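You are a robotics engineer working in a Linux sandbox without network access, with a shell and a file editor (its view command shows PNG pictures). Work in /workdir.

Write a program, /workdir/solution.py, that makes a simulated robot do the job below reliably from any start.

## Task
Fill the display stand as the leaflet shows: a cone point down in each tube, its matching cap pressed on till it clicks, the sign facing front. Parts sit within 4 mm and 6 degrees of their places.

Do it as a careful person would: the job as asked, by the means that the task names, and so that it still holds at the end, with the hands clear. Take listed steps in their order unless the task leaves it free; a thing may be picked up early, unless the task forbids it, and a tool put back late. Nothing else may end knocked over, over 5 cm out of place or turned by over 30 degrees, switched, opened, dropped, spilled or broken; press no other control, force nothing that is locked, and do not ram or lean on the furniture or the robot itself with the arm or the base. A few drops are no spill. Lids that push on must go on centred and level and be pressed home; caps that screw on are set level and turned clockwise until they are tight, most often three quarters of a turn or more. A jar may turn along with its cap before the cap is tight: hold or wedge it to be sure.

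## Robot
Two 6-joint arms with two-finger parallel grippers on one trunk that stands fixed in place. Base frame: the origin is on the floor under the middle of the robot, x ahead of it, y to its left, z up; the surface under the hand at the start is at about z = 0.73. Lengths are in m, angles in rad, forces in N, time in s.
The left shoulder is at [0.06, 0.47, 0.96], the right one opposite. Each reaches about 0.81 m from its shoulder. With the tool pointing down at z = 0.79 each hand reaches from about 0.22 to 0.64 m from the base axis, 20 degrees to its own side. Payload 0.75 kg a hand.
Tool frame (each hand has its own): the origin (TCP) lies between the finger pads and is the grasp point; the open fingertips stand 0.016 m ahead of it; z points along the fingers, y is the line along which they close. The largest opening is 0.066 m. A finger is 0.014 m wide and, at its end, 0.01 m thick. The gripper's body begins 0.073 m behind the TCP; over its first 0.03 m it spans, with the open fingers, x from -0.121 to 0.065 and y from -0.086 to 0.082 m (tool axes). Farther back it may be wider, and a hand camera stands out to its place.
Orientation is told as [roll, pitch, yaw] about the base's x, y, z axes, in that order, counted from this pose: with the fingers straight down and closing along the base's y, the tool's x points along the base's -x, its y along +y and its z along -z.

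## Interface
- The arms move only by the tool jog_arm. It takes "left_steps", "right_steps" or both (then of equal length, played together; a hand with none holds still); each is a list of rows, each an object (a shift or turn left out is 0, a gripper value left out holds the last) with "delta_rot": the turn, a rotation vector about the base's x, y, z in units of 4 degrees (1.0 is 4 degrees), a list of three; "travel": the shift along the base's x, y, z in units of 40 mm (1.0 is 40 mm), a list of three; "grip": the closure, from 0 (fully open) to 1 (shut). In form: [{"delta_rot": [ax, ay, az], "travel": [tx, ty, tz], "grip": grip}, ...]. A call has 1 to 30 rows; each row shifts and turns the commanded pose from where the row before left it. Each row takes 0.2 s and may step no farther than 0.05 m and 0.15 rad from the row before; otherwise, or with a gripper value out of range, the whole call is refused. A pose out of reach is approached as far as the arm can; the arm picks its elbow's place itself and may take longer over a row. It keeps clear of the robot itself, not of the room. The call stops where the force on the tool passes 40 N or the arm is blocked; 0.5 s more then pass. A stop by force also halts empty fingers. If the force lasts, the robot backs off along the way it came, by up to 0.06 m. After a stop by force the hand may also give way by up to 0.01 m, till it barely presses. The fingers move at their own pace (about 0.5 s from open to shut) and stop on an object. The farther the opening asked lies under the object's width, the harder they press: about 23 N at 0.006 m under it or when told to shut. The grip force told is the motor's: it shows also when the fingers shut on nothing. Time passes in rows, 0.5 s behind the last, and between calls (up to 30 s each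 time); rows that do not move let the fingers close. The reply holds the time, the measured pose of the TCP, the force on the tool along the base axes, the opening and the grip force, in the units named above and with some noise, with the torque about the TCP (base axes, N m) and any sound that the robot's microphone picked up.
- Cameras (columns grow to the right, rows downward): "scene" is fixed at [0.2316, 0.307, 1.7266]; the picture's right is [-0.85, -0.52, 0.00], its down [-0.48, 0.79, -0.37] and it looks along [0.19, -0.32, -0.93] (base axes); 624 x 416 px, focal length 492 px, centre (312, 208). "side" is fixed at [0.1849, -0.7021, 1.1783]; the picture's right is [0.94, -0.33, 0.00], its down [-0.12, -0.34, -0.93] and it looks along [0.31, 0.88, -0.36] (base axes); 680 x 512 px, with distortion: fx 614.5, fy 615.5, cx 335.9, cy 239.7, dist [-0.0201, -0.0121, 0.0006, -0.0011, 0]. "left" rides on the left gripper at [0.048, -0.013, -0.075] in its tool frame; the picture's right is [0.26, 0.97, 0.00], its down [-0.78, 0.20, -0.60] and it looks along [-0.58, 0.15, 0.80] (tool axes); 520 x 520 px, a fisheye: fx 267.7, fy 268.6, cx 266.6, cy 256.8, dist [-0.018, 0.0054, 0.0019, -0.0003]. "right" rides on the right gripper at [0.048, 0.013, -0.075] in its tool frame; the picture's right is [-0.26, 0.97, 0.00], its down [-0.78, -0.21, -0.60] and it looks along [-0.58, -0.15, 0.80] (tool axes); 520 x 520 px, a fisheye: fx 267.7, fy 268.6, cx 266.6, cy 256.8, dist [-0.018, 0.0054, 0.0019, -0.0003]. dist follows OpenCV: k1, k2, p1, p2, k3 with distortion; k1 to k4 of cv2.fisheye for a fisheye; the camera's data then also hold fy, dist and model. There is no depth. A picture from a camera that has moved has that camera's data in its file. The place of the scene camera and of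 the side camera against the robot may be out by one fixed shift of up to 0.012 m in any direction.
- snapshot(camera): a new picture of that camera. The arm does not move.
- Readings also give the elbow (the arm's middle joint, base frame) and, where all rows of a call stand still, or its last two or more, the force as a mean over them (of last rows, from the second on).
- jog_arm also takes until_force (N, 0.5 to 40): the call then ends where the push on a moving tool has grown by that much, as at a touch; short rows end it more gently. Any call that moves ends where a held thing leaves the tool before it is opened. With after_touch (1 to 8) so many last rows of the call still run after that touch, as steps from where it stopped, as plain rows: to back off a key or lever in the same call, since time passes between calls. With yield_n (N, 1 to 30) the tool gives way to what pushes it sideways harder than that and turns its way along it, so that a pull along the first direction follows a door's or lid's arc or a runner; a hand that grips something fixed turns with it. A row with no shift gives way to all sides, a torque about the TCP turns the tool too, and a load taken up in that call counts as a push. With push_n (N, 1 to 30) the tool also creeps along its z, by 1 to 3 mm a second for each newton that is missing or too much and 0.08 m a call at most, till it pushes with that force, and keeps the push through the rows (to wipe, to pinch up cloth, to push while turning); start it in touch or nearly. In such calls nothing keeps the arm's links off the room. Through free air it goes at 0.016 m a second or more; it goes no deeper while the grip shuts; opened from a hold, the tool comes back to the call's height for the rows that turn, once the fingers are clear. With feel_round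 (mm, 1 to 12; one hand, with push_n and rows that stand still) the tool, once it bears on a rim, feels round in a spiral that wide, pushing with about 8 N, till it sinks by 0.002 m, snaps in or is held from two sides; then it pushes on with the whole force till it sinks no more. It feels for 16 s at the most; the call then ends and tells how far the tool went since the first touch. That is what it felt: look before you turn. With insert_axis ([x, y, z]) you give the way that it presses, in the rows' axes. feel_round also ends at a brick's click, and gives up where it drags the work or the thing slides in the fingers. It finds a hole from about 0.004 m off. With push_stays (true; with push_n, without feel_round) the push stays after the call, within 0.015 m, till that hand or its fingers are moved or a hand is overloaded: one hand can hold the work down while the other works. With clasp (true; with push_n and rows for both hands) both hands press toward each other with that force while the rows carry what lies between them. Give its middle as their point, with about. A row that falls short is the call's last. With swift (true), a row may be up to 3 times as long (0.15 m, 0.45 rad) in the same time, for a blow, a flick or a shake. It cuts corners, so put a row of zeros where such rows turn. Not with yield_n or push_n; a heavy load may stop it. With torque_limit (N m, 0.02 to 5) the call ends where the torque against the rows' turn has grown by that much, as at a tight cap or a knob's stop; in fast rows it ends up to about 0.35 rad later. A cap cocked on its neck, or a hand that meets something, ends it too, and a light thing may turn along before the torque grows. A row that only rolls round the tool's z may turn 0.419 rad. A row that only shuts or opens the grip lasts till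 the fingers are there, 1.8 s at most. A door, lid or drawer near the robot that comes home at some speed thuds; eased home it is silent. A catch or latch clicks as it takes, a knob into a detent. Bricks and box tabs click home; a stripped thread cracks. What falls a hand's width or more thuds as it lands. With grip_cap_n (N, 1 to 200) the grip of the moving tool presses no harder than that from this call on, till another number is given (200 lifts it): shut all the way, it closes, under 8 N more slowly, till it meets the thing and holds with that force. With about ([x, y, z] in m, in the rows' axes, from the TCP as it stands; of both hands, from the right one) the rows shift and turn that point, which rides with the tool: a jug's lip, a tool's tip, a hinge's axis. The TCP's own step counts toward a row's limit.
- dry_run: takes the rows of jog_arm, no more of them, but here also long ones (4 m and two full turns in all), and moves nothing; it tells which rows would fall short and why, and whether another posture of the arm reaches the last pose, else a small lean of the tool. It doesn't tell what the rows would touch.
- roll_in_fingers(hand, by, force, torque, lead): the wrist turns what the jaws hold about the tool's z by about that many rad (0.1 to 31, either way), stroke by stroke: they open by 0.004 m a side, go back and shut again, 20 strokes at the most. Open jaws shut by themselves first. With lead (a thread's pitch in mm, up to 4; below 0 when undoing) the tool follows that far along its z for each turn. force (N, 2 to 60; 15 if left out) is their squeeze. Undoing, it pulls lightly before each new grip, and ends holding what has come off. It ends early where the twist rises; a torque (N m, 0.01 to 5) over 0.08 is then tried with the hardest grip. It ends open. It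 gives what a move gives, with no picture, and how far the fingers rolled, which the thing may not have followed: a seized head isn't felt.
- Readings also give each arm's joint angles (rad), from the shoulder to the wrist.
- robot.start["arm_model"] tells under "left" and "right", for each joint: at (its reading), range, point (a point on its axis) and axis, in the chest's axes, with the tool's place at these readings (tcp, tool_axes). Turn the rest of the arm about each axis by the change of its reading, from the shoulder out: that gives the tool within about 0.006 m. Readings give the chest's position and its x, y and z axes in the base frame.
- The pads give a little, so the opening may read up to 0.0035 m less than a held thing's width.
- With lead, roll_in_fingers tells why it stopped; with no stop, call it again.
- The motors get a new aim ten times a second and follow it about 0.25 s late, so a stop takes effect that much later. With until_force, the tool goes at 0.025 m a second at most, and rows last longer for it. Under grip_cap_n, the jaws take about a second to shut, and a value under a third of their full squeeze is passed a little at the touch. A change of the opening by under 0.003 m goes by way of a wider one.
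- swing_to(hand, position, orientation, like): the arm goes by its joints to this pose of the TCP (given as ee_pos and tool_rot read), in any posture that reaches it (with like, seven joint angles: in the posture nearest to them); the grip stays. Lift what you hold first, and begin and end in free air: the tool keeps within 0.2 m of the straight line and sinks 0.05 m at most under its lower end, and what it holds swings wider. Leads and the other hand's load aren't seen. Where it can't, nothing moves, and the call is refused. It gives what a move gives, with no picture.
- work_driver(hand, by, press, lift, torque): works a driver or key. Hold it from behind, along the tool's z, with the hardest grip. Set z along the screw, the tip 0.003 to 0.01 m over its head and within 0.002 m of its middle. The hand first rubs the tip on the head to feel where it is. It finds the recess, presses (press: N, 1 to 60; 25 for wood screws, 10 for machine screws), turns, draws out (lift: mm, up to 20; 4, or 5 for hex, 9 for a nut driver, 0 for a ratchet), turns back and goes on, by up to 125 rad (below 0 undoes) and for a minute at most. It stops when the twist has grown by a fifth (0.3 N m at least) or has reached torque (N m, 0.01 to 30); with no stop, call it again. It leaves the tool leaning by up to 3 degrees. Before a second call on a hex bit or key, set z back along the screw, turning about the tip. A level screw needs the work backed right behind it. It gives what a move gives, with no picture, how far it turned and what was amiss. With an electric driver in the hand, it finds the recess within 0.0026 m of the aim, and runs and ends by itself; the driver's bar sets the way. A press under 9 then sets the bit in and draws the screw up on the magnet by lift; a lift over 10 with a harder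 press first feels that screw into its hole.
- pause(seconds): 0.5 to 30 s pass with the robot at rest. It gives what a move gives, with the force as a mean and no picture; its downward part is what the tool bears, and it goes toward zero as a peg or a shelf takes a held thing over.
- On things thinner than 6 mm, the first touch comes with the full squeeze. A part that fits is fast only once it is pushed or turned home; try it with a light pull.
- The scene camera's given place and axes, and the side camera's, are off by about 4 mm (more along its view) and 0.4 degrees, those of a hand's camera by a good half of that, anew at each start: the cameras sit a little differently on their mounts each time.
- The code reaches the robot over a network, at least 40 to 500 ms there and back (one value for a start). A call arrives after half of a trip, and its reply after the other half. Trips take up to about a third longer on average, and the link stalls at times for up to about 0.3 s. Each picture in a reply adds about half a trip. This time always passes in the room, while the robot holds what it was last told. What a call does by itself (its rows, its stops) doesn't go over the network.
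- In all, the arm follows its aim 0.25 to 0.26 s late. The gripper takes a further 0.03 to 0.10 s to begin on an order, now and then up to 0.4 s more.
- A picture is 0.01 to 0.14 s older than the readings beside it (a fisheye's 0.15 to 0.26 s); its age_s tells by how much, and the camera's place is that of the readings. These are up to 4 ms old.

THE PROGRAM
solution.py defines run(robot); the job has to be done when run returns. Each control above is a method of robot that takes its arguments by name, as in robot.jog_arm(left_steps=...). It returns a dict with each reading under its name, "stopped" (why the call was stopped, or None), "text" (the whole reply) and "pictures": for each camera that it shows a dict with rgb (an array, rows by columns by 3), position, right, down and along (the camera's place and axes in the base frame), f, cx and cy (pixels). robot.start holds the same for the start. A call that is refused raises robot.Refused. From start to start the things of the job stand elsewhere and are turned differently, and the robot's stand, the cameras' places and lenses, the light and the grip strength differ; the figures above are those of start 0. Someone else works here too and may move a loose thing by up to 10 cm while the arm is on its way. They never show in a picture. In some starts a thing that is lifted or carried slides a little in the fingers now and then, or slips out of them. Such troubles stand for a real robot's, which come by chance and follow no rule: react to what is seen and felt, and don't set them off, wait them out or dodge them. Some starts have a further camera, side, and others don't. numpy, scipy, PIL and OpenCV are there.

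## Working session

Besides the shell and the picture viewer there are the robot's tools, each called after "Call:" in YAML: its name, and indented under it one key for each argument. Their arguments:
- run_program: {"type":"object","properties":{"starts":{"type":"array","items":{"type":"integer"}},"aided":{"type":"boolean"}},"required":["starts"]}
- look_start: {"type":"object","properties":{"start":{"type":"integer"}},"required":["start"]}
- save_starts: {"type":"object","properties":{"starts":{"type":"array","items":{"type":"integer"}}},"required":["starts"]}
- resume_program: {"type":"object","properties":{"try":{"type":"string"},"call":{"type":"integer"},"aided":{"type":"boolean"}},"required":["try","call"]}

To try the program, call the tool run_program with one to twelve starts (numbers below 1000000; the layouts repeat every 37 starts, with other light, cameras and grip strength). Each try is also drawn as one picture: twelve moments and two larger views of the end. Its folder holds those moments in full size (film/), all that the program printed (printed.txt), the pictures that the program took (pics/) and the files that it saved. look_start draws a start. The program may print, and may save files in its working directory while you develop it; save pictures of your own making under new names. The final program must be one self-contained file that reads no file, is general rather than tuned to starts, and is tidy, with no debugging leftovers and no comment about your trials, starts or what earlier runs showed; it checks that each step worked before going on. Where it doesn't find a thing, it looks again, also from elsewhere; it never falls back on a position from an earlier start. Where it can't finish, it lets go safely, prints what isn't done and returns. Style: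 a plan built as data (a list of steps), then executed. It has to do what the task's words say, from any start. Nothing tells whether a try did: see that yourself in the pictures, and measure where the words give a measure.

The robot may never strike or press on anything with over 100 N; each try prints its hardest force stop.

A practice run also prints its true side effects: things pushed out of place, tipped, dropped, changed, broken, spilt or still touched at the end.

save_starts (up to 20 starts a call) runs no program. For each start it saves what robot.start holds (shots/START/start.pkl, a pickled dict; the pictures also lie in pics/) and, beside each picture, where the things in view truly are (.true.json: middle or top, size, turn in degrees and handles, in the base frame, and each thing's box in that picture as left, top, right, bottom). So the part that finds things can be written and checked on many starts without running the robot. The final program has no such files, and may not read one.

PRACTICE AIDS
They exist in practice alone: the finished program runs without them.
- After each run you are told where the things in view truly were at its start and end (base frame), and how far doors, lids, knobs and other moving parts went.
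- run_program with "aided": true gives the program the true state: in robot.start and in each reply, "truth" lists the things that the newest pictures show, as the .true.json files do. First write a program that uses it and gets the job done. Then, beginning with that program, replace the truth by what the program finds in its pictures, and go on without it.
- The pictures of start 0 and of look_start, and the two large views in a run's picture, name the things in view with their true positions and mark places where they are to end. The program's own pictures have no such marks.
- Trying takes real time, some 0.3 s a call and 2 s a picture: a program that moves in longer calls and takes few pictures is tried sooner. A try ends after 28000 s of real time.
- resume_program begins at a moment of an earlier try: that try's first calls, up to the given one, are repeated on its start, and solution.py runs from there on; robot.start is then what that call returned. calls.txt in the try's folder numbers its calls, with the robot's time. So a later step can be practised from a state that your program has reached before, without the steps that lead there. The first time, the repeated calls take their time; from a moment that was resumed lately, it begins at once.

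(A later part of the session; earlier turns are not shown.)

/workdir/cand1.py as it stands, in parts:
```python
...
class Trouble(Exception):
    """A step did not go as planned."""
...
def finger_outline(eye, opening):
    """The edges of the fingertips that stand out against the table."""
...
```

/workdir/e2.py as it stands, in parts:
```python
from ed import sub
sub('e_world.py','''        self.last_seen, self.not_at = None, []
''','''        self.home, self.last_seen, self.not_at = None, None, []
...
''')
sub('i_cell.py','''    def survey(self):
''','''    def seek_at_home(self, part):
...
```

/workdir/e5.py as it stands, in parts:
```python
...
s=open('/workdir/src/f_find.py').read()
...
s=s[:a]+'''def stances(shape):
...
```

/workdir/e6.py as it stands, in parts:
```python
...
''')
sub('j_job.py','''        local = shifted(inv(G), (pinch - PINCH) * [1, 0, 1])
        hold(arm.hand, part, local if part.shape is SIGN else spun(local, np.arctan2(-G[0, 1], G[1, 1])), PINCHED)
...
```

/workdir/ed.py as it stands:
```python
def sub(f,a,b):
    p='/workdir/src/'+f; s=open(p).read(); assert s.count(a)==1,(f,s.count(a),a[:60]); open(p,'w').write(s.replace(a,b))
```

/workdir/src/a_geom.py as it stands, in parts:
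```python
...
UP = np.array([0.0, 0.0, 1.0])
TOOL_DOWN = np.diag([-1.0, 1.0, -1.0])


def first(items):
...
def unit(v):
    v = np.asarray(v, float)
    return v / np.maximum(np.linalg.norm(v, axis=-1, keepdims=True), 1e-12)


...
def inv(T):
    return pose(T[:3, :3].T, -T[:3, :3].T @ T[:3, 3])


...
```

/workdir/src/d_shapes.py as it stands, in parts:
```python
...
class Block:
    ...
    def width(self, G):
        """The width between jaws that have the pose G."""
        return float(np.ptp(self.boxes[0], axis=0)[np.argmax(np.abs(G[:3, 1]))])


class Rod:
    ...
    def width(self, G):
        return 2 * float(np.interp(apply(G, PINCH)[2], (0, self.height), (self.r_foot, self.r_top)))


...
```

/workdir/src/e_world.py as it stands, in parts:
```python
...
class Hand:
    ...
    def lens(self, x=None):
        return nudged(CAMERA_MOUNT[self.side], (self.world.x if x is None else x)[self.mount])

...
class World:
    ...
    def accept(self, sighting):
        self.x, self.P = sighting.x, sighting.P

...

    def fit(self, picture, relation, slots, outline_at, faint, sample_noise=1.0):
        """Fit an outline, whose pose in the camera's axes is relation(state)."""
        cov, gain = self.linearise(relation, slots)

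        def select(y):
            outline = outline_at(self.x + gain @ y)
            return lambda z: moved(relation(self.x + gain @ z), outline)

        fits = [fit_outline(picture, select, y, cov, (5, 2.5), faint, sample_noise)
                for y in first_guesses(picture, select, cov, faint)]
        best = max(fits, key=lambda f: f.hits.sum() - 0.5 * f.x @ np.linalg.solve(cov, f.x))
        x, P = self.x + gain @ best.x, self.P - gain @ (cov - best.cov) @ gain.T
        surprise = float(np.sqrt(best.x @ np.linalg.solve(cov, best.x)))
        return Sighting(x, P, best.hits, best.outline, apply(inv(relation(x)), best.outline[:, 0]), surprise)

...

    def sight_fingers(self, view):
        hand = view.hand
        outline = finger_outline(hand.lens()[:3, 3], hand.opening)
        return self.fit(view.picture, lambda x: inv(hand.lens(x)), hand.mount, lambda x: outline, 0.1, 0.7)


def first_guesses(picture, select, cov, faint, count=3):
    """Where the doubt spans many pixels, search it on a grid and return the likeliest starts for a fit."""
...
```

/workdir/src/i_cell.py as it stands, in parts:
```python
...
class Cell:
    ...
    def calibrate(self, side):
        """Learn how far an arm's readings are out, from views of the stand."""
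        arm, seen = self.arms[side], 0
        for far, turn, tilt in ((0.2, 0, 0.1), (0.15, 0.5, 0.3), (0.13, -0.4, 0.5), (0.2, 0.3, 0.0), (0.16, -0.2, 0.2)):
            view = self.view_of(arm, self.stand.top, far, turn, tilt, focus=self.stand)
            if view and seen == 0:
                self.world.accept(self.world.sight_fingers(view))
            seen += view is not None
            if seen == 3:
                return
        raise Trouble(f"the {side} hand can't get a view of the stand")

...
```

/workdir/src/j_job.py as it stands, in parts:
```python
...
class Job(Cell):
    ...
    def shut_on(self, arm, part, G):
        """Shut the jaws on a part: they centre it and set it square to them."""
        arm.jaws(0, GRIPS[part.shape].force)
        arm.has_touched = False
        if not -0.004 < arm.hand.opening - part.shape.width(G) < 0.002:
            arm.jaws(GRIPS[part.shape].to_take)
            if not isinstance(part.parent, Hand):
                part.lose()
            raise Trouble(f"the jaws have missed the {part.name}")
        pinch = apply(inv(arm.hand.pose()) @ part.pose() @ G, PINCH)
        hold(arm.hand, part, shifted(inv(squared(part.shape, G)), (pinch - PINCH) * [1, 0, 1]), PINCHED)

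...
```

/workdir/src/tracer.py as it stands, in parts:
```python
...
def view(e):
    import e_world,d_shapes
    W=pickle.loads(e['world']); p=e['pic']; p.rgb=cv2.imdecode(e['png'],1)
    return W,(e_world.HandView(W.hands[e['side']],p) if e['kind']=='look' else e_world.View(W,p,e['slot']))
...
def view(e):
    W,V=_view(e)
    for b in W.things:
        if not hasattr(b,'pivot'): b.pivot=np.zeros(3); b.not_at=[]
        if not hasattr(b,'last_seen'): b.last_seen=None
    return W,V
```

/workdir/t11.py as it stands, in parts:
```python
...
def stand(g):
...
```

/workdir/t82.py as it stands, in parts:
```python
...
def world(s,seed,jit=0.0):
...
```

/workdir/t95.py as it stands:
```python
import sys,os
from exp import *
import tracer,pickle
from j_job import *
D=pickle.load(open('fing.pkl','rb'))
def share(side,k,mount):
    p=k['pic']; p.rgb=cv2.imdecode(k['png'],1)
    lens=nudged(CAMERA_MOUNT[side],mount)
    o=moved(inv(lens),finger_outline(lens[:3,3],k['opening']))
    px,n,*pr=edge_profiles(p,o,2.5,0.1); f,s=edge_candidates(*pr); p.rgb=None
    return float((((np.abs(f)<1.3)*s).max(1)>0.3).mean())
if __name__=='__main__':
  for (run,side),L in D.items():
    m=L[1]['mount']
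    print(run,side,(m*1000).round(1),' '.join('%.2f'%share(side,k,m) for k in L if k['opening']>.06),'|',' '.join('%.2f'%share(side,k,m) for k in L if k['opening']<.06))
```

```bash
cd /workdir && cat src/f_find.py; sed -n 1,30p src/h_plan.py; cat src/tracer.py; cat devsol.py
```

```text
from e_world import *  # DEV

# ----------------------------------------------------------- finding things
#
# A picture is redrawn as seen from straight above, once for each level at which a shape has marks.
# The marks (edges and patches of colour) are then tried at every place and turn.

CELL = 0.0025
WORK_AREA = np.array([(0.16, -0.5), (0.9, 0.56)])
HUES = {"green": 2.41, "brown": 0.47, "yellow": 0.98, "pink": -0.52}
GREYS = {"slate": (-0.55, 0.35), "paper": (0.25, 0.55), "white": (0.3, 1.5)}
COLOURS = ("brown", "white", "pink")
PINCHED = np.array([0.001, 0.0003, 0.001, 0.007, 0.03, 0])
SWUNG = np.array([0.0008, 0.0003, 0.0008, 0.007, 0.04, 0])
SLID = np.array([0.002, 0.0003, 0.006, 0.007, 0.04, 0])
SHIFTS = [(swing, SWUNG, 2) for swing in (0, 0.1, -0.1, 0.2, -0.2, 0.32, -0.32, 0.45, -0.45, 0.6, -0.6)] + [(0, SLID, 9)]


def likeness(tones, colour):
    """How well tones match a named colour, from 0 to 1."""
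    red, green, blue = np.moveaxis(tones, -1, 0)
    a, b = red - (green + blue) / 2, 0.866 * (green - blue)
    light = (red + green + blue) / 3
    if colour == "dark":
        return np.clip(-light / 0.5, 0, 1)
    grey = 1 / (1 + (a * a + b * b) / 0.14 ** 2)
    if colour in HUES:
        return (1 - grey) * np.exp(-np.square(wrap(np.arctan2(b, a) - HUES[colour]) / 0.45))
    level, spread = GREYS[colour]
    return grey * np.exp(-np.square((light - level) / spread))


def whiteness(tones):
    """How white the small things in a chart are. Shadows are dark and tinted, so each is judged against its ground."""
    above = tones - cv2.morphologyEx(tones, cv2.MORPH_OPEN, np.ones((15, 15)))
    return likeness(above, "white") * np.clip(above.mean(-1) / 0.08, 0, 1) * (np.ptp(tones, axis=-1) < 0.3)


def colour_at(view, P):
    """The name of the colour that these points show, or None. Glare bleaches it, so the reddest third of them decides."""
    P = P[view.clear(P)]
    if len(P) < 9:
        return None
    tones = view.tones_at(P)
    tone = np.median(tones[np.argsort(tones[:, 1:].min(1) - tones[:, 0])[:len(P) // 3]], 0)
    if np.ptp(tone) < 0.45:
        return "white"
    return next((colour for colour in ("brown", "pink") if likeness(tone, colour) > 0.35), None)


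def cone_colour(view, cone):
    flank = [ring(z * UP, 0.043 * z, n=6) for z in np.linspace(0.07, 0.1, 5)]
    hollow = [ring(CONE.height * UP, radius, n=8) for radius in (0.0015, 0.004)]
    P = apply(cone.pose(), np.concatenate(flank + hollow)[:, 0])
    return colour_at(view, P[~view.world.hidden(view.camera()[:3, 3], P, cone)])


def print_share(view, sign, side):
    """The share of one of the sign's faces that is darker than what lies round it."""
    x, z = np.meshgrid(np.arange(-0.038, 0.0385, 0.0005), np.arange(0.012, 0.0385, 0.0005))
    P = apply(sign.pose(), np.dstack([x, np.full_like(x, side * 0.0015), z]))
    light = view.tones_at(P).mean(-1)
    return float(np.mean((cv2.morphologyEx(light, cv2.MORPH_CLOSE, np.ones((15, 15))) - light > 0.1) & view.clear(P)))


class Charts:
    """What a view shows over an area of the table, level by level, apart from the bodies that are known."""

    def __init__(self, view, area):
        self.view, self.charts = view, {}
        self.grid = np.stack(np.meshgrid(*(np.arange(a, b, CELL) for a, b in area.T), indexing="ij"), -1)
        self.taken = view.mask.copy()
        for body in view.world.bodies:
            P = apply(inv(view.camera()) @ body.pose(), body.shape.skin)
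            if P[:, 2].min() > 0:
                cv2.fillConvexPoly(self.taken, cv2.convexHull(view.picture.pixels(P).astype(np.int32)), 1)

    def chart(self, level, feature):
        """The match with a colour's name, or with an edge's direction in twelfths of a half turn."""
        if level not in self.charts:
            P = np.dstack([self.grid, np.full(self.grid.shape[:2], TABLE + level)])
            px = self.view.picture.project(self.view.camera(), P).astype(np.float32)
            tones = read_at(self.view.tones, px)
            slopes = [cv2.Sobel(tones, -1, *order, scale=0.125) for order in ((0, 1), (1, 0))]
            clear = in_frame(self.view.picture, px) & (read_at(self.taken, px) == 0)
            self.charts[level] = {"tones": tones, "slopes": slopes, "clear": clear}
        known = self.charts[level]
        if feature not in known:
            known[feature] = np.where(known["clear"], self.match(known, feature), 0.2).astype(np.float32)
        return known[feature]

    @staticmethod
    def match(known, feature):
        tones = known["tones"]
        if feature in COLOURS:
            white = whiteness(tones)
            return white if feature == "white" else (1 - white) * likeness(tones, feature)
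        if isinstance(feature, str):
            return likeness(tones, feature)
        c, s = np.float32([np.cos(feature * np.pi / 12), np.sin(feature * np.pi / 12)])
        dx, dy = known["slopes"]
        across, along = np.square(c * dy - s * dx).mean(-1), np.square(c * dx + s * dy).mean(-1)
        return across / (across + 2 * along + 0.03 ** 2)


def search(view, edges, patches, turns, area=WORK_AREA, count=3):
    """The best (score, pose) for marks that stand on the table within an area."""
    points = np.concatenate([edges[:, 0]] + [P for _, P in patches])
    pad = int(np.linalg.norm(points[:, :2], axis=1).max() / CELL) + 2
    charts = Charts(view, area + pad * CELL * np.array([[-1], [1]]))
    rows, columns = np.array(charts.grid.shape[:2]) - 2 * pad

    def mean(P, features):
        total = np.zeros((rows, columns), np.float32)
        for (x, y, z), feature in zip(P, features):
            i, j = pad + round(x / CELL), pad + round(y / CELL)
            total += charts.chart(round(z / 0.004) * 0.004, feature)[i:i + rows, j:j + columns]
        return total / len(P)

    edges = edges[::1 + len(edges) // 100]
    best, best_turn = np.zeros((2, rows, columns), np.float32)
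    for turn in turns:
        T = flat_pose(0, 0, turn, 0)
        turned = moved(T, edges)
        directions = np.round(np.arctan2(turned[:, 1, 1], turned[:, 1, 0]) * 12 / np.pi).astype(int) % 12
        score = mean(turned[:, 0], directions.tolist())
        for colour, P in patches:
            score *= np.sqrt(mean(apply(T, P), [colour] * len(P)))
        best_turn[score > best] = turn
        best = np.maximum(best, score)
    peaks = np.argwhere((best == ndimage.maximum_filter(best, 7)) & (best > 0.1))
    peaks = peaks[np.argsort(-best[tuple(peaks.T)])[:count]]
    return [(float(best[i, j]), flat_pose(*charts.grid[i + pad, j + pad], best_turn[i, j], TABLE)) for i, j in peaks]


def stances(shape):
    """The poses in which a shape is sought on the table, each from the point under its middle. A cone may also lie."""
    slope = (CONE.r_top - CONE.r_foot) / CONE.height
    lying = pose(rot([0, np.pi / 2 - slope, 0]), [-CONE.height / 2, 0, CONE.r_foot])
    return [np.eye(4), lying] if shape is CONE else [np.eye(4)]


def marks(body, stance):
    """The edges, patches and turns by which a body in this stance is sought."""
    shape, top = body.shape, body.shape.height * UP
    turns = np.arange(0, 2 * np.pi / shape.symmetry, np.pi / 36)
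    if shape is CAP:
        return ring(top, CAP.r_top, n=24), [(body.colour, ring(top, 0.006, n=8)[:, 0])] * 2, [0.0]
    if shape is CONE:
        axis = apply(stance, np.linspace(0.1 * top, 0.95 * top, 12))
        edges = moved(stance, CONE.outline(apply(inv(stance), UP)))
        return edges, [(body.colour, axis)] * 2, turns if stance[2, 2] < 1 else [0.0]
    return shape.top_edges, shape.patches, turns


def around(point, radius):
    return np.clip(point[:2] + [[-radius], [radius]], *WORK_AREA)


def find(view, body, area=WORK_AREA, shunned=()):
    """Seek a lost body in a view and put it where its outline fits best; of like turns, in the one nearest to its last."""
    world, shape, last_seen = view.world, body.shape, body.last_seen
    yaw = 0.0 if last_seen is None else yaw_of(last_seen)

    def attempt(T, stance):
        turn = yaw + wrap(shape.symmetry * (yaw_of(T) - yaw)) / shape.symmetry
        is_round = isinstance(shape, Rod) and stance[2, 2] == 1
        doubt = np.array([[0.05, 0.05, 0], [0, 0, 0 if is_round else 0.3]]) @ np.abs(stance[:3, :3]).round()
        body.put(None, flat_pose(*T[:2, 3], turn, TABLE) @ stance, doubt.ravel(), pivot=inv(stance)[:3, 3])
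        world.pin(view, body, (0.004, 0.05))
        return world.sight(view, body)

    rated = []
    for score, T, stance in [(*found, stance) for stance in stances(shape) for found in search(view, *marks(body, stance), area)]:
        if any(np.linalg.norm(T[:2, 3] - spot[:2]) < 0.02 for spot in shunned):
            continue
        state = world.x.copy(), world.P.copy()
        sighting = attempt(T, stance)
        fits = len(sighting.hits) >= 15 and sighting.contour_share > (0.7 if view.is_fixed else 0.6)
        rated.append((score * sighting.contour_share * fits, T, stance))
        trace("find", name=body.name, score=score, share=sighting.contour_share, n=len(sighting.hits), T=T @ stance)  # DEV
        world.x, world.P = state
    body.lose()
    body.last_seen = last_seen
    rating, *best = max(rated, key=first, default=[0])
    if rating > {CAP: 0.45, CONE: 0.4}.get(shape, 0.24):
        world.accept(attempt(*best))
    return body.known


def hold(hand, part, local, doubt):
    part.put(hand, local, doubt, pivot=apply(inv(local), PINCH))


def track(view, part, knocked=False):
    """Measure how a held part lies in the fingers. A knock swings it easily; that it has slid needs clear proof."""
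    world, hand, was = view.world, part.parent, part.local_pose()
    x, P = world.x, world.P

    def rate(sighting):
        swing = rotvec(was[:3, :3].T @ part.local_pose(sighting.x)[:3, :3])[1]
        return sighting.score + np.sum(sighting.hits[sighting.foot] - 0.6) - (15 if knocked else 60) * abs(swing)

    sighting = world.sight(view, part)
    trace("sight", name=part.name, sighting=sighting, slot=part.slot)  # DEV
    best = rate(sighting), sighting, part.local, part.pivot
    for swing, doubt, proof in SHIFTS:
        if best[1].foot_share > (0.9 if abs(swing) < 0.2 and doubt is SWUNG else 0.8):
            continue
        world.x, world.P = x.copy(), P.copy()
        R = rot([0, swing, 0])
        hold(hand, part, pose(R, PINCH - R @ PINCH) @ was, doubt)
        sighting = world.sight(view, part)
        if rate(sighting) - proof > best[0] and sighting.foot_share > 0.7:
            best = rate(sighting) - proof, sighting, part.local, part.pivot
            trace("sight", name=f"{'SLID' if doubt is SLID else 'SWUNG'} {(gap(was, part.local_pose(sighting.x)) * 1000).round()} " + part.name, sighting=sighting, slot=part.slot)  # DEV
    world.x, world.P = x, P
    _, sighting, part.local, part.pivot = best
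    if sighting.foot_share > 0.5:
        world.accept(sighting)
    return sighting.foot_share > 0.5
from g_arm import *  # DEV

# ---------------------------------------------------------------- planning

PLATFORM_TOP = 0.857
SAFE_LOW = np.array([-2.0, -1.7, -1.05, -2.7, 0.2, -2.98])
SAFE_HIGH = np.array([2.0, 1.17, 1.48, 2.7, 2.16, 2.98])
SPARE = np.array([0.0, 0.06, 0.16, 0.1, 0.08, 0.12])
ALL_WAYS = unit([way for way in itertools.product((-1, 0, 1), repeat=3) if any(way)])
SPINS = np.radians(np.arange(-180, 180, 12))
TILTS = np.radians(np.arange(-60, 85, 5))
SIGN_PLAY = [(0.1, 0, 0), (-0.1, 0, 0)]
MEETING_POINT = np.array([0.38, 0.0, 1.02])


@dataclass(frozen=True)
class Grip:
    """How a kind of part is held: the pinch's depth under its top, the jaws' force and their openings."""
    depth: float
    force: float
    to_take: float
    to_let_go: float


GRIPS = {TUBE: Grip(0.014, 20, 0.033, 0.033), CONE: Grip(0.010, 6, 0.028, 0.028),
         CAP: Grip(0.002, 200, 0.038, 0.038), SIGN: Grip(0.006, 200, 0.02, 0.012)}


def grasp(shape, spin, tilt, aside=0.0, lower=0.0):
    """A tool pose, in a part's axes, that pinches it."""
import pickle,copy,numpy as np,cv2,os,builtins
N=[0]; OUT=[None]; T0=[0]
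def log(t):
    if OUT[0] is None: OUT[0]=open('log.txt','w',buffering=1)
    OUT[0].write(t+'\n')
def r1(v): return ' '.join('%.1f'%x for x in v)
def trace(kind,**d):
    arm=d.pop('arm',None)
    if arm is not None:
        T0[0]=arm.reply.get('t')
        d.update(side=arm.side,q=arm.hand.q.copy(),opening=arm.hand.opening,T=arm.hand.pose(),t=arm.reply.get('t'),trim=arm.trim.copy(),way=arm.way.copy(),command=arm.command.copy())
        if kind=='jog':
            d['reply']={k:v for k,v in arm.reply.items() if k not in('pictures',)}
            if arm.reply.get('heard') or arm.reply['stopped']: log('   heard %s stopped %s'%(arm.reply.get('heard'),arm.reply['stopped']))
            if 'grip' in d['rows'][-1] and len(d['rows'])==1: log('   jaws %.1f F %.1f'%(1000*arm.hand.opening,arm.squeeze))
    if kind=='move': log('   move %s t%.0f miss %s%s w%.1f'%(arm.side[0],T0[0],r1(d['miss'][:3]*1000),' T' if d['touching'] else '',1000*arm.hand.opening))
    if kind in('look','room'):
        if kind=='room': v=d.pop('view'); p=v.picture; W=v.world; d['slot']=v.slot
        else: p=d.pop('picture'); W=arm.world
        d['world']=pickle.dumps(W); d['n']=N[0]; log('  look %d %s'%(N[0],d.get('side','room'))); N[0]+=1
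        d['pic']=copy.copy(p); d['pic'].rgb=None; d['png']=cv2.imencode('.png',p.rgb)[1]
    if kind=='sight':
        s=d['sighting']; log('    %s %.2f(%.2f)/%d s%.1f x %s'%(d['name'],s.share,s.contour_share,len(s.hits),s.surprise,r1(s.x[d['slot']]*1000))); return
    if kind=='find': log('    find %s %.2f*%.2f/%d at %s'%(d['name'],d['score'],d['share'],d['n'],d['T'][:2,3].round(3))); return
    if kind=='note': log(d['text']+' (t%.0f)'%T0[0])
    d['kind']=kind
    with open('trace.pkl','ab') as f: pickle.dump(d,f)
builtins.trace=trace
def read(path):
    L=[]
    with open(path+'/trace.pkl','rb') as f:
        while True:
            try: L.append(pickle.load(f))
            except (EOFError,pickle.UnpicklingError): return L
def view(e):
    import e_world,d_shapes
    W=pickle.loads(e['world']); p=e['pic']; p.rgb=cv2.imdecode(e['png'],1)
    return W,(e_world.HandView(W.hands[e['side']],p) if e['kind']=='look' else e_world.View(W,p,e['slot']))
_view=view
def view(e):
    W,V=_view(e)
    for b in W.things:
        if not hasattr(b,'pivot'): b.pivot=np.zeros(3); b.not_at=[]
        if not hasattr(b,'last_seen'): b.last_seen=None
    return W,V
import os; os.environ['OMP_NUM_THREADS']=os.environ['OPENBLAS_NUM_THREADS']='1'
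import sys; sys.path.insert(0,'/workdir/src')
import tracer,cv2; cv2.setNumThreads(1)
from j_job import *
```

```bash
cd /workdir && python - <<'E'
from ed import sub
sub('h_plan.py','ALL_WAYS = unit([way for way in itertools.product((-1, 0, 1), repeat=3) if any(way)])\n','')
sub('a_geom.py','''TOOL_DOWN = np.diag([-1.0, 1.0, -1.0])
''','''TOOL_DOWN = np.diag([-1.0, 1.0, -1.0])
ALL_WAYS = np.array([np.divide(way, np.linalg.norm(way)) for way in itertools.product((-1, 0, 1), repeat=3) if any(way)])
''')
sub('e_world.py','''    def fit(self, picture, relation, slots, outline_at, faint, sample_noise=1.0):
        """Fit an outline, whose pose in the camera's axes is relation(state)."""''','''    def fit(self, picture, relation, slots, outline_at, faint, sample_noise=1.0, more_guesses=()):
        """Fit an outline, whose pose in the camera's axes is relation(state)."""''')
sub('e_world.py','''                for y in first_guesses(picture, select, cov, faint)]''','''                for y in [*first_guesses(picture, select, cov, faint), *more_guesses]]''')
sub('e_world.py','''    def sight_fingers(self, view):
        hand = view.hand
        outline = finger_outline(hand.lens()[:3, 3], hand.opening)
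        return self.fit(view.picture, lambda x: inv(hand.lens(x)), hand.mount, lambda x: outline, 0.1, 0.7)''','''    def sight_fingers(self, view):
        """Fit a hand's own fingers. They have many like edges side by side, so the fit begins from all round."""
        hand = view.hand
        outline = finger_outline(hand.lens()[:3, 3], hand.opening)
        guesses = np.pad(np.r_[0.002 * ALL_WAYS, 0.0045 * ALL_WAYS], ((0, 0), (0, 3)))
        return self.fit(view.picture, lambda x: inv(hand.lens(x)), hand.mount, lambda x: outline, 0.1, 0.7, guesses)''')
E
cat > t97.py <<'E'
import sys,os,time
from exp import *
import tracer,pickle
from j_job import *
from t95 import D,share
class V: pass
for (run,side),L in D.items():
    out=[]
    for k in [k for k in L if k['opening']>.06][:3]:
        W=World(); h=W.hands[side]; h.opening=k['opening']
        v=V(); v.hand=h; v.picture=k['pic']; v.picture.rgb=cv2.imdecode(k['png'],1)
        t=time.time(); s=W.sight_fingers(v); t=time.time()-t; v.picture.rgb=None
        out.append('%s %.2f s%.1f'%((s.x[h.mount][:3]*1000).round(1),s.share,s.surprise))
    print(run[-12:],side[0],'old',(L[1]['mount'][:3]*1000).round(1),' | '.join(out),'%.1fs'%t,flush=True)
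E
export OMP_NUM_THREADS=1 OPENBLAS_NUM_THREADS=1; python t97.py
```

```text
017_start10 r old [-1.1 -0.7  3.6] [-1.1 -0.7  3.7] 0.92 s2.1 | [-1.1 -0.7  3.6] 0.91 s2.0 | [-1.1 -0.6  3.6] 0.95 s2.1 0.7s
017_start15 r old [ 0.7 -0.3 -1.3] [ 0.7 -0.3 -1.3] 0.97 s1.1 | [ 0.6 -0.3 -1.3] 1.00 s1.0 | [ 0.6 -0.2 -1.5] 0.87 s1.0 0.7s
017_start2 r old [-3.5 -0.2  3.6] [-3.5 -0.2  3.5] 0.93 s2.9 | [-3.6 -0.2  3.6] 0.91 s2.8 | [-3.6 -0.2  3.6] 0.91 s2.9 0.7s
017_start21 l old [-2.   2.8  1.5] [-2.   2.8  1.5] 1.00 s2.0 | [-2.   2.8  1.4] 0.99 s1.9 | [-2.   2.9  1.5] 0.88 s2.0 0.6s
017_start21 r old [ 1.6 -1.3 -0.4] [ 1.7 -1.5 -0.2] 0.91 s1.3 | [ 1.6 -1.4 -0.3] 1.00 s1.4 | [ 1.5 -1.4 -0.4] 0.78 s1.3 0.7s
017_start24 r old [ 1.8 -1.7 -1.3] [ 1.8 -1.7 -1.3] 1.00 s1.8 | [ 1.8 -1.8 -1.3] 0.97 s1.8 | [ 1.8 -1.7 -1.3] 1.00 s1.8 0.7s
018_start0 l old [-1.1 -1.5 -0.2] [-1.1 -1.5 -0.2] 1.00 s1.9 | [-1.  -1.5 -0.4] 0.98 s1.6 | [-1.1 -1.4 -0.2] 0.76 s1.7 0.6s
018_start0 r old [-0.8 -1.4 -0.9] [-0.8 -1.5 -0.9] 0.97 s1.1 | [-0.7 -1.5 -0.7] 1.00 s1.0 | [-0.7 -1.5 -0.7] 1.00 s1.0 0.7s
018_start10 r old [-1.1 -0.7  3.6] [-1.1 -0.7  3.6] 0.94 s2.0 | [-1.2 -0.7  3.5] 0.88 s2.1 | [-1.1 -0.7  3.6] 0.94 s2.0 0.5s
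018_start14 r old [-0.7  0.9  2.6] [-0.7  0.9  2.6] 0.85 s1.6 | [-0.7  0.9  2.7] 0.99 s1.6 | [-0.7  0.9  2.6] 0.98 s1.5 0.7s
018_start15 l old [ 0.9 -0.9 -2.1] [ 0.8 -0.9 -2.2] 0.93 s1.3 | [ 0.8 -0.9 -2.4] 0.88 s1.4 | [ 0.9 -1.  -1.6] 0.99 s1.3 0.7s
018_start15 r old [ 0.6 -0.3 -1.3] [ 0.6 -0.3 -1.3] 0.95 s1.1 | [ 0.7 -0.3 -0.9] 1.00 s1.0 | [ 0.6 -0.2 -1.7] 0.87 s1.0 0.7s
018_start21 l old [-2.   2.8  1.5] [-2.   2.8  1.5] 1.00 s1.9 | [-2.   2.8  1.4] 0.99 s2.0 | [-2.   2.8  1.5] 0.88 s2.0 0.7s
018_start21 r old [ 1.6 -1.3 -0.4] [ 1.7 -1.5 -0.2] 0.88 s1.3 | [ 1.5 -1.3 -0.3] 0.98 s1.4 | [ 1.5 -1.4 -0.4] 0.77 s1.2 0.6s
020_start132 l old [ 4.  -0.1 -1.9] [ 4.1 -0.1 -1.9] 1.00 s2.7 | [ 4.1 -0.1 -2. ] 0.99 s2.7 | [ 4.1 -0.  -1.9] 0.94 s2.7 0.7s
020_start132 r old [ 3.2 -0.1 -1.5] [ 3.2 -0.1 -1.6] 0.87 s2.1 | [ 3.2 -0.1 -1.4] 1.00 s2.0 | [ 3.1 -0.1 -1.5] 0.85 s2.1 0.7s
021_start152 l old [ 0.3  1.  -0.1] [ 0.3  1.  -0.1] 0.99 s1.3 | [ 0.3  1.1 -0.3] 0.90 s1.4 | [ 0.3  1.  -0.3] 0.92 s1.3 0.7s
022_start152 l old [ 0.3  1.  -0.1] [ 0.3  1.  -0.1] 1.00 s1.3 | [ 0.3  1.1 -0.3] 0.88 s1.4 | [ 0.3  1.  -0.3] 0.93 s1.4 0.6s
022_start152 r old [ 2.8 -0.3 -2.5] [ 2.8 -0.4 -2.6] 1.00 s1.9 | [ 2.8 -0.3 -2.5] 1.00 s1.9 | [ 2.8 -0.4 -2.4] 0.95 s2.0 0.7s
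022_start171 l old [0.7 0.4 1.3] [0.7 0.4 1.2] 0.93 s1.2 | [0.6 0.4 1.2] 0.98 s1.3 | [0.6 0.3 1.1] 0.93 s1.4 0.7s
022_start171 r old [-0.9 -1.5  1.1] [-0.8 -1.7  1.3] 0.87 s1.7 | [-0.9 -1.6  1.2] 0.98 s1.9 | [-0.8 -1.6  1.1] 0.98 s1.9 0.7s
023_start100 l old [-0.8 -0.1  3.1] [-0.8 -0.2  3.2] 0.76 s2.2 | [-0.7 -0.2  3.7] 0.95 s2.3 | [-0.7 -0.2  3.5] 0.73 s2.0 0.6s
023_start100 r old [-0.3  0.1  3.2] [-0.3  0.1  3.2] 0.83 s2.0 | [-0.3  0.1  3.2] 0.88 s1.9 | [-0.3  0.1  3. ] 0.78 s1.8 0.7s
023_start101 l old [-2.3  0.4  1.4] [-2.2  0.6  1.6] 0.92 s1.4 | [-2.2  0.5  1.4] 0.88 s1.6 | [-2.3  0.4  1.5] 0.98 s1.8 0.7s
023_start101 r old [0.6 0.6 0.8] [0.5 0.6 0.8] 0.97 s0.9 | [0.8 0.4 0.3] 1.00 s0.7 | [0.6 0.6 0.8] 0.99 s0.9 0.8s
023_start102 l old [ 1.8 -2.2 -0.8] [ 1.8 -2.2 -0.8] 0.88 s1.5 | [ 1.7 -2.2 -0.9] 0.90 s1.5 | [ 1.8 -2.2 -0.6] 0.95 s1.5 0.7s
023_start102 r old [-0.9 -2.2  0.9] [-0.9 -2.2  0.9] 0.95 s1.3 | [-0.9 -2.2  0.9] 1.00 s1.3 | [-0.9 -2.1  0.7] 0.97 s1.3 0.5s
023_start103 l old [-3.1 -1.2  4.4] [-3.1 -1.2  4.4] 0.97 s2.8 | [-3.1 -1.1  4.4] 0.93 s2.8 | [-3.1 -1.2  4.4] 0.95 s2.8 0.5s
023_start103 r old [-1.6 -1.3  0.7] [-1.6 -1.3  0.7] 0.81 s2.0 | [-1.6 -1.3  0.7] 1.00 s1.8 | [-1.7 -1.2  0.8] 0.97 s2.0 0.7s
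024_start100 l old [-0.8 -0.1  3.1] [-0.8 -0.2  3.1] 0.74 s2.3 | [-0.7 -0.2  3.7] 0.95 s2.3 | [-0.7 -0.3  3.5] 0.72 s2.1 0.7s
024_start100 r old [-0.3  0.1  3.2] [-0.3  0.1  3.2] 0.81 s2.0 | [-0.3  0.1  3.3] 0.88 s1.9 | [-0.3  0.1  3.1] 0.80 s1.9 0.6s
025_start105 l old [-1.   1.5  3. ] [-1.   1.6  2.9] 0.92 s2.1 | [-1.   1.6  2.9] 0.99 s2.0 | [-1.   1.6  2.8] 0.79 s1.9 0.6s
025_start105 r old [ 2.7  2.  -2.8] [ 2.7  2.  -2.8] 0.92 s2.4 | [ 2.8  1.9 -2.9] 0.99 s2.4 | [ 2.3  2.5 -3.6] 0.90 s3.4 0.7s
031_start220 l old [-0.6 -1.5 -3.1] [-0.6 -1.5 -3. ] 0.90 s1.9 | [-0.7 -1.5 -3.4] 0.88 s1.9 | [-0.6 -1.4 -3.1] 0.99 s1.9 0.7s
031_start220 r old [-0.9 -1.8  4.8] [-0.9 -1.8  4.8] 0.98 s3.0 | [-0.9 -1.8  4.7] 0.99 s2.9 | [-0.9 -1.8  4.8] 0.98 s3.0 0.7s
031_start221 l old [ 2.8  1.1 -1.4] [ 2.8  1.  -1.3] 0.99 s2.1 | [ 2.9  1.  -1.4] 0.94 s2.1 | [ 2.8  0.9 -1.4] 0.91 s2.0 0.6s
031_start221 r old [ 1.6 -0.2 -1.5] [ 1.6 -0.2 -1.5] 0.93 s1.3 | [ 1.6 -0.3 -1.4] 1.00 s1.3 | [ 1.5 -0.2 -1.5] 0.81 s1.4 0.7s
031_start229 l old [ 1.7 -0.6 -2. ] [ 1.8 -0.6 -2. ] 0.97 s1.6 | [ 1.8 -0.5 -1.9] 0.92 s1.5 | [ 1.8 -0.5 -1.9] 0.77 s1.5 0.7s
031_start229 r old [-0.1  0.1  1. ] [-0.1  0.1  1. ] 0.90 s1.2 | [-0.2  0.   0.9] 0.80 s1.1 | [-0.1  0.2  0.6] 0.84 s0.9 0.7s
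031_start231 l old [ 2.2 -1.4  1. ] [ 2.2 -1.4  0.9] 0.95 s1.4 | [ 2.2 -1.4  0.8] 0.90 s1.5 | [ 2.2 -1.4  0.9] 0.90 s1.5 0.7s
031_start231 r old [-0.1 -0.1  1.3] [-0.1 -0.1  1.3] 0.94 s1.1 | [-0.2 -0.1  1.1] 0.94 s1.0 | [-0.1 -0.2  1.4] 0.93 s0.8 0.7s
031_start232 l old [-2.1 -0.8 -1.4] [-2.1 -0.8 -1.4] 0.90 s1.6 | [-2.1 -0.7 -1.4] 0.92 s1.5 | [-2.  -0.6 -1.1] 0.90 s1.3 0.7s
031_start232 r old [-0.8 -1.6  1.9] [-0.9 -1.6  1.8] 0.92 s1.3 | [-0.8 -1.5  1.8] 0.93 s1.5 | [-0.9 -1.5  1.9] 0.94 s1.4 0.7s
031_start234 l old [ 3.9 -1.8 -1.8] [ 3.9 -1.8 -1.8] 0.84 s2.4 | [ 3.9 -1.8 -1.9] 0.98 s2.4 | [ 3.9 -1.8 -1.8] 0.72 s2.4 0.5s
031_start234 r old [ 0.5 -0.1 -0.1] [ 0.5 -0.1 -0.1] 0.83 s0.5 | [ 0.5 -0.1 -0.2] 0.97 s0.6 | [ 0.5 -0.1 -0.2] 0.95 s0.9 0.7s
031_start235 l old [ 4.6  0.1 -1.5] [ 4.6  0.1 -1.5] 0.99 s2.5 | [ 4.5  0.1 -1.7] 0.87 s2.6 | [ 4.6  0.2 -1.8] 0.79 s2.5 0.7s
031_start235 r old [-0.9  0.9 -2.1] [-0.9  0.9 -2.2] 0.98 s1.9 | [-0.8  0.8 -2.1] 0.92 s1.7 | [-0.9  0.9 -2.2] 0.87 s1.7 0.8s
031_start236 l old [ 1.7 -0.8  3.6] [ 1.7 -0.8  3.6] 0.90 s2.1 | [ 1.7 -0.7  3.7] 1.00 s2.1 | [ 1.7 -0.8  3.6] 0.84 s2.1 0.7s
031_start236 r old [-1.4 -0.5  2.4] [-1.4 -0.5  2.4] 0.92 s1.6 | [-1.4 -0.6  2.3] 0.99 s1.5 | [-1.4 -0.5  2.4] 0.98 s1.6 0.8s
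031_start266 l old [0.1 1.7 5.3] [0.1 1.7 5.3] 0.92 s3.0 | [0.1 1.7 5.4] 0.97 s3.0 | [0.1 1.7 5.3] 0.79 s3.1 0.8s
031_start266 r old [ 0.6 -0.  -0.5] [ 0.6 -0.  -0.5] 0.90 s1.3 | [ 0.6  0.  -0.6] 0.94 s1.5 | [ 0.5  0.  -0.6] 0.92 s1.3 0.8s
031_start303 l old [-1.9 -0.6  4.7] [-1.8 -0.6  4.7] 0.93 s2.6 | [-1.8 -0.6  4.7] 1.00 s2.6 | [-1.9 -0.6  4.7] 0.86 s2.6 0.8s
031_start303 r old [ 0.1 -1.   2. ] [ 0.1 -1.   2. ] 0.97 s2.0 | [ 0.1 -1.   1.9] 0.97 s2.0 | [ 0.1 -1.   2.1] 0.99 s2.1 0.7s
031_start340 l old [ 1.7  0.6 -2.9] [ 1.7  0.6 -2.9] 0.93 s1.9 | [ 1.6  0.5 -2.8] 0.94 s2.0 | [ 1.8  0.6 -2.7] 0.78 s1.7 0.7s
031_start340 r old [ 0.2 -1.6  0.5] [ 0.2 -1.6  0.5] 0.90 s1.1 | [ 0.1 -1.5  0.5] 0.95 s1.5 | [ 0.2 -1.5  0.5] 0.94 s1.5 0.7s
031_start377 l old [ 0.2 -1.2 -0.2] [ 0.2 -1.2 -0.2] 0.97 s0.9 | [ 0.2 -1.2 -0.2] 0.92 s1.0 | [ 0.2 -1.2 -0.2] 0.79 s0.9 0.7s
031_start377 r old [ 0.   0.9 -1.1] [ 0.   0.9 -1.1] 0.94 s1.5 | [ 0.   1.  -1.2] 0.94 s1.6 | [ 0.   0.9 -1.1] 0.92 s1.7 0.7s
035_start434 l old [-3.3 -0.3  3. ] [-3.3 -0.3  2.9] 0.92 s2.3 | [-3.3 -0.3  3.2] 0.91 s2.5 | [-3.3 -0.3  3.3] 0.98 s2.6 0.7s
035_start434 r old [2.9 0.6 3.3] [ 4.8  4.1 -3.1] 0.98 s3.6 | [ 4.8  4.2 -3.1] 1.00 s3.6 | [ 4.8  4.2 -3.1] 0.99 s3.6 0.7s
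035_start471 l old [-1.5  1.   2.3] [-1.5  1.   2.3] 0.90 s1.7 | [-1.4  1.   2.1] 0.80 s1.5 | [-1.4  0.9  2.4] 0.93 s1.7 0.7s
035_start471 r old [-1.3 -1.5 -0.9] [-1.2 -1.7 -0.8] 0.95 s1.4 | [-1.2 -1.6 -1. ] 1.00 s1.6 | [-1.1 -1.7 -0.6] 1.00 s1.4 0.8s
```

```bash
cd /workdir && python - <<'E'
from ed import sub
sub('i_cell.py','''        """Learn how far an arm's readings are out, from views of the stand."""
        arm, seen = self.arms[side], 0
''','''        """Learn how far an arm's readings are out, from views of the stand and of its own fingers."""
        arm, seen, has_fingers = self.arms[side], 0, False
''')
sub('i_cell.py','''            if view and seen == 0:
                self.world.accept(self.world.sight_fingers(view))
            seen += view is not None
            if seen == 3:
                return
        raise Trouble(f"the {side} hand can't get a view of the stand")''','''            if view and not has_fingers:
                fingers = self.world.sight_fingers(view)
                has_fingers = fingers.share > 0.65
                if has_fingers:
                    self.world.accept(fingers)
            seen += view is not None
            if seen >= 3 and has_fingers:
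                return
        raise Trouble(f"the {side} hand can't get clear views of the stand and its fingers")''')
sub('j_job.py','''        if not -0.004 < arm.hand.opening - part.shape.width(G) < 0.002:''','''        width = part.shape.width(G)
        if not max(width - 0.004, 0.0005) < arm.hand.opening < width + 0.002:''')
E
cat src/d_shapes.py; grep -h "jaws [0-3]\.[0-9] " runs/0[23]*/log.txt | sort | uniq -c | sort -k3 -n | head -60
```

```text
from c_edges import *  # DEV

# ------------------------------------------------------------------ shapes
#
# Each shape stands on the origin of its own axes, z up; faint is the contrast at which its edges begin to count.

TABLE = 0.73


def lattice(low, high, z, step):
    """Points that cover a level rectangle."""
    xs, ys = (np.linspace(a, b, int((b - a) / step) + 2) for a, b in zip(low[:2], high[:2]))
    return np.array([(x, y, z) for x in xs for y in ys])


class Block:
    """Boxes with an outline, patches of colour to know them by, and the seats that hold parts."""

    def __init__(self, boxes, edges, patches, seats=(), symmetry=2, faint=0.04):
        self.boxes, self.faint = np.array(boxes, float), faint
        self.edges, self.patches, self.symmetry = edges, patches, symmetry
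        self.seats = np.array(seats, float)
        self.height = self.boxes[:, 1, 2].max()
        self.skin = np.concatenate([edges[:, 0]] + [lattice(low, high, high[2], 0.012) for low, high in self.boxes])
        self.top_edges = edges[(np.abs(edges[:, 1, 2]) < 0.01) & (edges[:, 0, 2] > 0.01)]

    def outline(self, eye):
        return self.edges[~self.hides(eye, self.edges[:, 0], slack=0.0004, lift=0.002)]

    def hides(self, eye, P, slack=-0.001, lift=0.0):
        sunk = np.any([np.all((P > low + 1e-4) & (P < high - 1e-4), -1) for low, high in self.boxes], 0)
        P = P + lift * sunk[..., None] * UP
        return np.any([behind_box(eye, P, low, high, slack) for low, high in self.boxes], 0)

    def width(self, G):
        """The width between jaws that have the pose G."""
        return float(np.ptp(self.boxes[0], axis=0)[np.argmax(np.abs(G[:3, 1]))])


class Rod:
    """A round part, straight or tapered. A clear one has ends that look bright, and its floor shows through its wall."""

    symmetry = 1

    def __init__(self, height, r_foot, r_top, faint, clear=False):
        self.height, self.r_foot, self.r_top, self.faint, self.clear = height, r_foot, r_top, faint, clear
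        self.skin = np.concatenate([ring(k * height * UP, r_foot + k * (r_top - r_foot), n=10)[:, 0]
                                    for k in np.linspace(0, 1, int(height / 0.008) + 2)])

    def outline(self, eye):
        top, toward = self.height * UP, np.arctan2(eye[1], eye[0])
        parts = [flanks(eye, 0 * UP, top, self.r_foot, self.r_top, step=0.005)]
        for centre, radius, whole in ((top, self.r_top, eye[2] > self.height), (0 * UP, self.r_foot, eye[2] < 0)):
            if whole:
                parts.append(ring(centre, radius, n=24))
            elif np.hypot(eye[0], eye[1]) > 1.2 * radius:
                parts.append(ring(centre, radius, -1.0 * self.clear, n=10, start=toward - 1.3, sweep=2.6))
        if self.clear and 0 < eye[2] < 2.1 * np.hypot(eye[0], eye[1]):
            parts.append(ring(0.003 * UP, self.r_foot - 0.0011, -1.0, n=8, start=toward - 1.1, sweep=2.2))
        return np.concatenate(parts)

    def hides(self, eye, P):
        return behind_rod(eye, P, 0 * UP, self.height * UP, max(self.r_foot, self.r_top) + 0.001)

    def width(self, G):
        return 2 * float(np.interp(apply(G, PINCH)[2], (0, self.height), (self.r_foot, self.r_top)))


class Leaflet:
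    """An A3 sheet that leans back on its easel, facing -y, with the origin under its plan of the stand."""

    lean, symmetry, height, faint = 0.5, 1, 0.266, 0.04

    def __init__(self):
        corners = self.on_sheet([(-0.064, 0.0105), (0.064, 0.0105), (0.064, 0.117), (-0.064, 0.117)])
        rim = self.on_sheet([(-0.334, 0.297), (-0.334, 0), (0.086, 0), (0.086, 0.297)])
        middle = corners.mean(0)
        panel = [line(a, b, unit((a + b) / 2 - middle)) for a, b in zip(corners, np.roll(corners, 1, 0))]
        self.edges = np.concatenate(panel + [line(a, b, step=0.01) for a, b in zip(rim, rim[1:])])
        self.top_edges = np.concatenate([panel[0][::3], panel[1], panel[2][::3], panel[3]])
        self.dots = self.on_sheet([(u, v) for v in (0.052, 0.095) for u in (-0.039, 0, 0.039)])
        self.patches = [("dark", self.on_sheet([(u, v) for u in np.linspace(-0.056, 0.056, 7) for v in (0.032, 0.074)])),
                        ("paper", self.on_sheet([(u, v) for u in (-0.072, 0.074) for v in (0.032, 0.074)]))]
        self.skin = self.on_sheet(lattice((-0.334, 0), (0.086, 0.297), 0, 0.015)[:, :2])

    def on_sheet(self, uv):
        return np.asarray(uv) @ [[1, 0, 0], [0, np.sin(self.lean), np.cos(self.lean)]] + 0.005 * UP

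    def outline(self, eye):
        return self.edges

    def hides(self, eye, P):
        R = rot([-self.lean, 0, 0])
        return behind_box(eye @ R, P @ R, (-0.334, -0.003, 0), (0.086, 0.003, 0.302), -0.002)


def stand_shape():
    """Three tiers, lowest at the front (-y): a slot for the sign, then two rows of holes."""
    half = 0.075
    profile = [(-0.06, 0), (-0.06, 0.016), (-0.036, 0.016), (-0.036, 0.036),
               (0.012, 0.036), (0.012, 0.056), (0.06, 0.056), (0.06, 0)]
    holes = np.array([(x, y, z) for y, z in ((-0.012, 0.036), (0.036, 0.056)) for x in (-0.046, 0, 0.046)])
    edges = [line((-half, *profile[k]), (half, *profile[k])) for k in (1, 3, 5, 6)]
    edges += [line((x, *a), (x, *b)) for x in (-half, half) for a, b in zip(profile, profile[1:])]
    edges += [ring(hole - 0.0016 * UP, 0.0101, bright=1) for hole in holes]
    boxes = [((-half, y, 0), (half, 0.06, z)) for y, z in profile[1:6:2]]
    between = np.concatenate([holes + [x, 0, 0] for x in (-0.02, 0.02)] + [holes[:3] * [1.4, 0, 0] + [0, -0.048, 0.016]])
    return Block(boxes, np.concatenate(edges), [("green", between)], holes - 0.0278 * UP, symmetry=1)


def rack_shape(half, height, colour, seats, hole=0.0, faint=0.04):
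    low, high = np.array([-half[0], -half[1], 0]), np.array([half[0], half[1], height])
    rims = [ring(np.array([x, y, height]), hole, n=12) for x, y, _ in seats if hole]
    return Block([(low, high)], np.concatenate([box_edges(low, high)] + rims),
                 [(colour, lattice(low + 0.007, high - 0.007, height, 0.04))], seats, faint=faint)


def sign_shape():
    low, high = (-0.045, -0.0015, 0), (0.045, 0.0015, 0.042)
    corners = [line((x, low[1], z), (x, high[1], z), step=0.001) for x in (low[0], high[0]) for z in (low[2], high[2])]
    return Block([(low, high)], np.concatenate([box_edges(low, high, step=0.003)] + corners), [])


STAND = stand_shape()
TUBE_RACK = rack_shape((0.072, 0.048), 0.0305, "slate",
                       [(x, y, 0.006) for y in (-0.023, 0.023) for x in (-0.046, 0, 0.046)], hole=0.01, faint=0.025)
CONE_RACK = rack_shape((0.0417, 0.0712), 0.034, "brown",
                       [(x, y, 0.008) for y in (-0.045, 0, 0.045) for x in (-0.019, 0.019)])
SIGN_HOLDER = rack_shape((0.055, 0.025), 0.0148, "brown", [(0, 0, 0.006)])
SIGN = sign_shape()
LEAFLET = Leaflet()
TUBE = Rod(0.117, 0.0095, 0.0095, faint=0.015, clear=True)
CONE = Rod(0.109, 0.0033, 0.0067, faint=0.025)
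CAP = Rod(0.015, 0.0118, 0.0118, faint=0.025)
for _n in "STAND TUBE_RACK CONE_RACK SIGN_HOLDER SIGN LEAFLET TUBE CONE CAP".split(): globals()[_n].tag = _n  # DEV
Block.__reduce__ = Rod.__reduce__ = Leaflet.__reduce__ = lambda self: self.tag  # DEV

# The hand, in the tool's axes. The fingers lie a little off the tool's axis, toward the camera.

FINGER_X = 0.0038
FINGER_END = 0.016
PINCH = np.array([FINGER_X, 0.0, 0.008])
FULL_OPENING = 0.066
CAMERA_MOUNT = {"left": pose(rot([-0.544, -0.4185, 1.264]), [0.0477, -0.0127, -0.0755]),
                "right": pose(rot([-0.448, -0.5825, 1.759]), [0.0477, 0.0127, -0.0755])}
HAND_BALLS = np.array([(0, 0, -0.01, 0.025), (0, 0, -0.05, 0.045), (0, 0.04, -0.11, 0.06), (0, -0.04, -0.11, 0.06),
                       (0.05, 0, -0.09, 0.035), (-0.085, 0, -0.12, 0.05), (0, 0, -0.17, 0.045)])


def frustum(*sections):
    """The corners of rectangles (x0, x1, y0, y1, z)."""
    return np.array([(x, y, z) for x0, x1, y0, y1, z in sections for x in (x0, x1) for y in (y0, y1)])


def hand_hulls(opening):
    """Convex pieces of the hand, the fingers' first."""
    finger = [frustum((-0.0048, 0.0048, 0, 0.002, FINGER_END), (-0.0253, 0.017, 0.0056, 0.027, -0.04)),
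              frustum((-0.028, 0.02, 0.005, 0.026, -0.04), (-0.028, 0.025, 0.006, 0.028, -0.05),
                      (-0.028, 0.024, 0.008, 0.032, -0.075))]
    hulls = [(piece + [FINGER_X, opening / 2, 0]) * [1, s, 1] for piece in finger for s in (1, -1)]
    boxes = [(-0.023, 0.026, -0.085, 0.085, -0.074, -0.107), (-0.042, 0.024, -0.02, 0.02, -0.08, -0.15),
             (0.026, 0.065, -0.026, 0.026, -0.076, -0.1), (-0.035, 0.035, -0.035, 0.035, -0.145, -0.225)]
    back_camera = frustum((-0.121, -0.1, -0.024, 0.024, -0.088), (-0.121, -0.04, -0.024, 0.024, -0.1),
                          (-0.121, -0.04, -0.024, 0.024, -0.148))
    return hulls + [back_camera] + [frustum((*box[:4], box[4]), (*box[:4], box[5])) for box in boxes]


def finger_outline(eye, opening):
    """The edges of the fingertips that stand out against the table."""
    edges = []
    for s in (1, -1):
        def at(x, y, z):
            return FINGER_X + x, s * (opening / 2 + y), z
        out = np.array([0.0, s, 0.0])
        edges.append(line(at(0.0048, 0.0019, FINGER_END), at(0.0104, 0.0143, -0.012), out, 0.002))
        if s * eye[1] < opening / 2 - 0.003:
            edges.append(line(at(-0.0048, -0.0001, FINGER_END), at(-0.0253, 0.0056, -0.04), -out, 0.0025))
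            edges.append(line(at(-0.004, -0.0001, FINGER_END), at(0.004, -0.0001, FINGER_END), -out, 0.0015))
    return np.concatenate(edges)
      1    jaws 0.0 F 0.1
      1    jaws 0.0 F 0.2
      1    jaws 0.0 F 0.7
      1    jaws 0.0 F 11.7
      1    jaws 0.0 F 14.1
      1    jaws 0.0 F 16.9
      1    jaws 0.0 F 2.1
      1    jaws 0.0 F 2.3
      1    jaws 0.0 F 26.0
      1    jaws 0.0 F 26.1
      1    jaws 0.0 F 4.4
      1    jaws 0.0 F 5.7
      1    jaws 0.0 F 7.1
      2    jaws 0.0 F 0.0
      2    jaws 0.0 F 22.1
      1    jaws 0.1 F 10.2
      1    jaws 0.1 F 14.4
      1    jaws 0.1 F 19.6
      1    jaws 0.1 F 19.9
      1    jaws 0.1 F 2.1
      1    jaws 0.1 F 20.3
      1    jaws 0.1 F 22.7
      1    jaws 0.1 F 23.9
      1    jaws 0.1 F 25.1
      1    jaws 0.1 F 4.6
      1    jaws 0.1 F 7.7
      1    jaws 0.2 F 0.0
      1    jaws 0.2 F 5.8
      1    jaws 0.2 F 9.0
      1    jaws 0.4 F 15.2
      1    jaws 0.6 F 0.0
      1    jaws 0.6 F 0.1
      1    jaws 0.8 F 0.1
      1    jaws 1.5 F 32.1
      1    jaws 1.5 F 32.7
      1    jaws 1.5 F 33.0
      1    jaws 1.5 F 33.5
      1    jaws 1.6 F 33.1
      1    jaws 1.6 F 33.7
      1    jaws 1.7 F 23.1
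      1    jaws 1.7 F 29.5
      1    jaws 1.7 F 31.0
      1    jaws 1.7 F 32.0
      1    jaws 1.7 F 32.3
      2    jaws 1.7 F 32.7
      2    jaws 1.7 F 32.8
      2    jaws 1.7 F 32.9
      2    jaws 1.7 F 33.1
      1    jaws 1.8 F 26.5
      1    jaws 1.8 F 28.4
      1    jaws 1.8 F 31.1
      1    jaws 1.8 F 32.4
      1    jaws 1.8 F 32.6
      1    jaws 1.8 F 32.7
      1    jaws 1.8 F 33.0
      1    jaws 1.8 F 33.2
      2    jaws 1.8 F 32.9
      1    jaws 1.9 F 21.2
      1    jaws 1.9 F 21.9
      1    jaws 1.9 F 22.2
```

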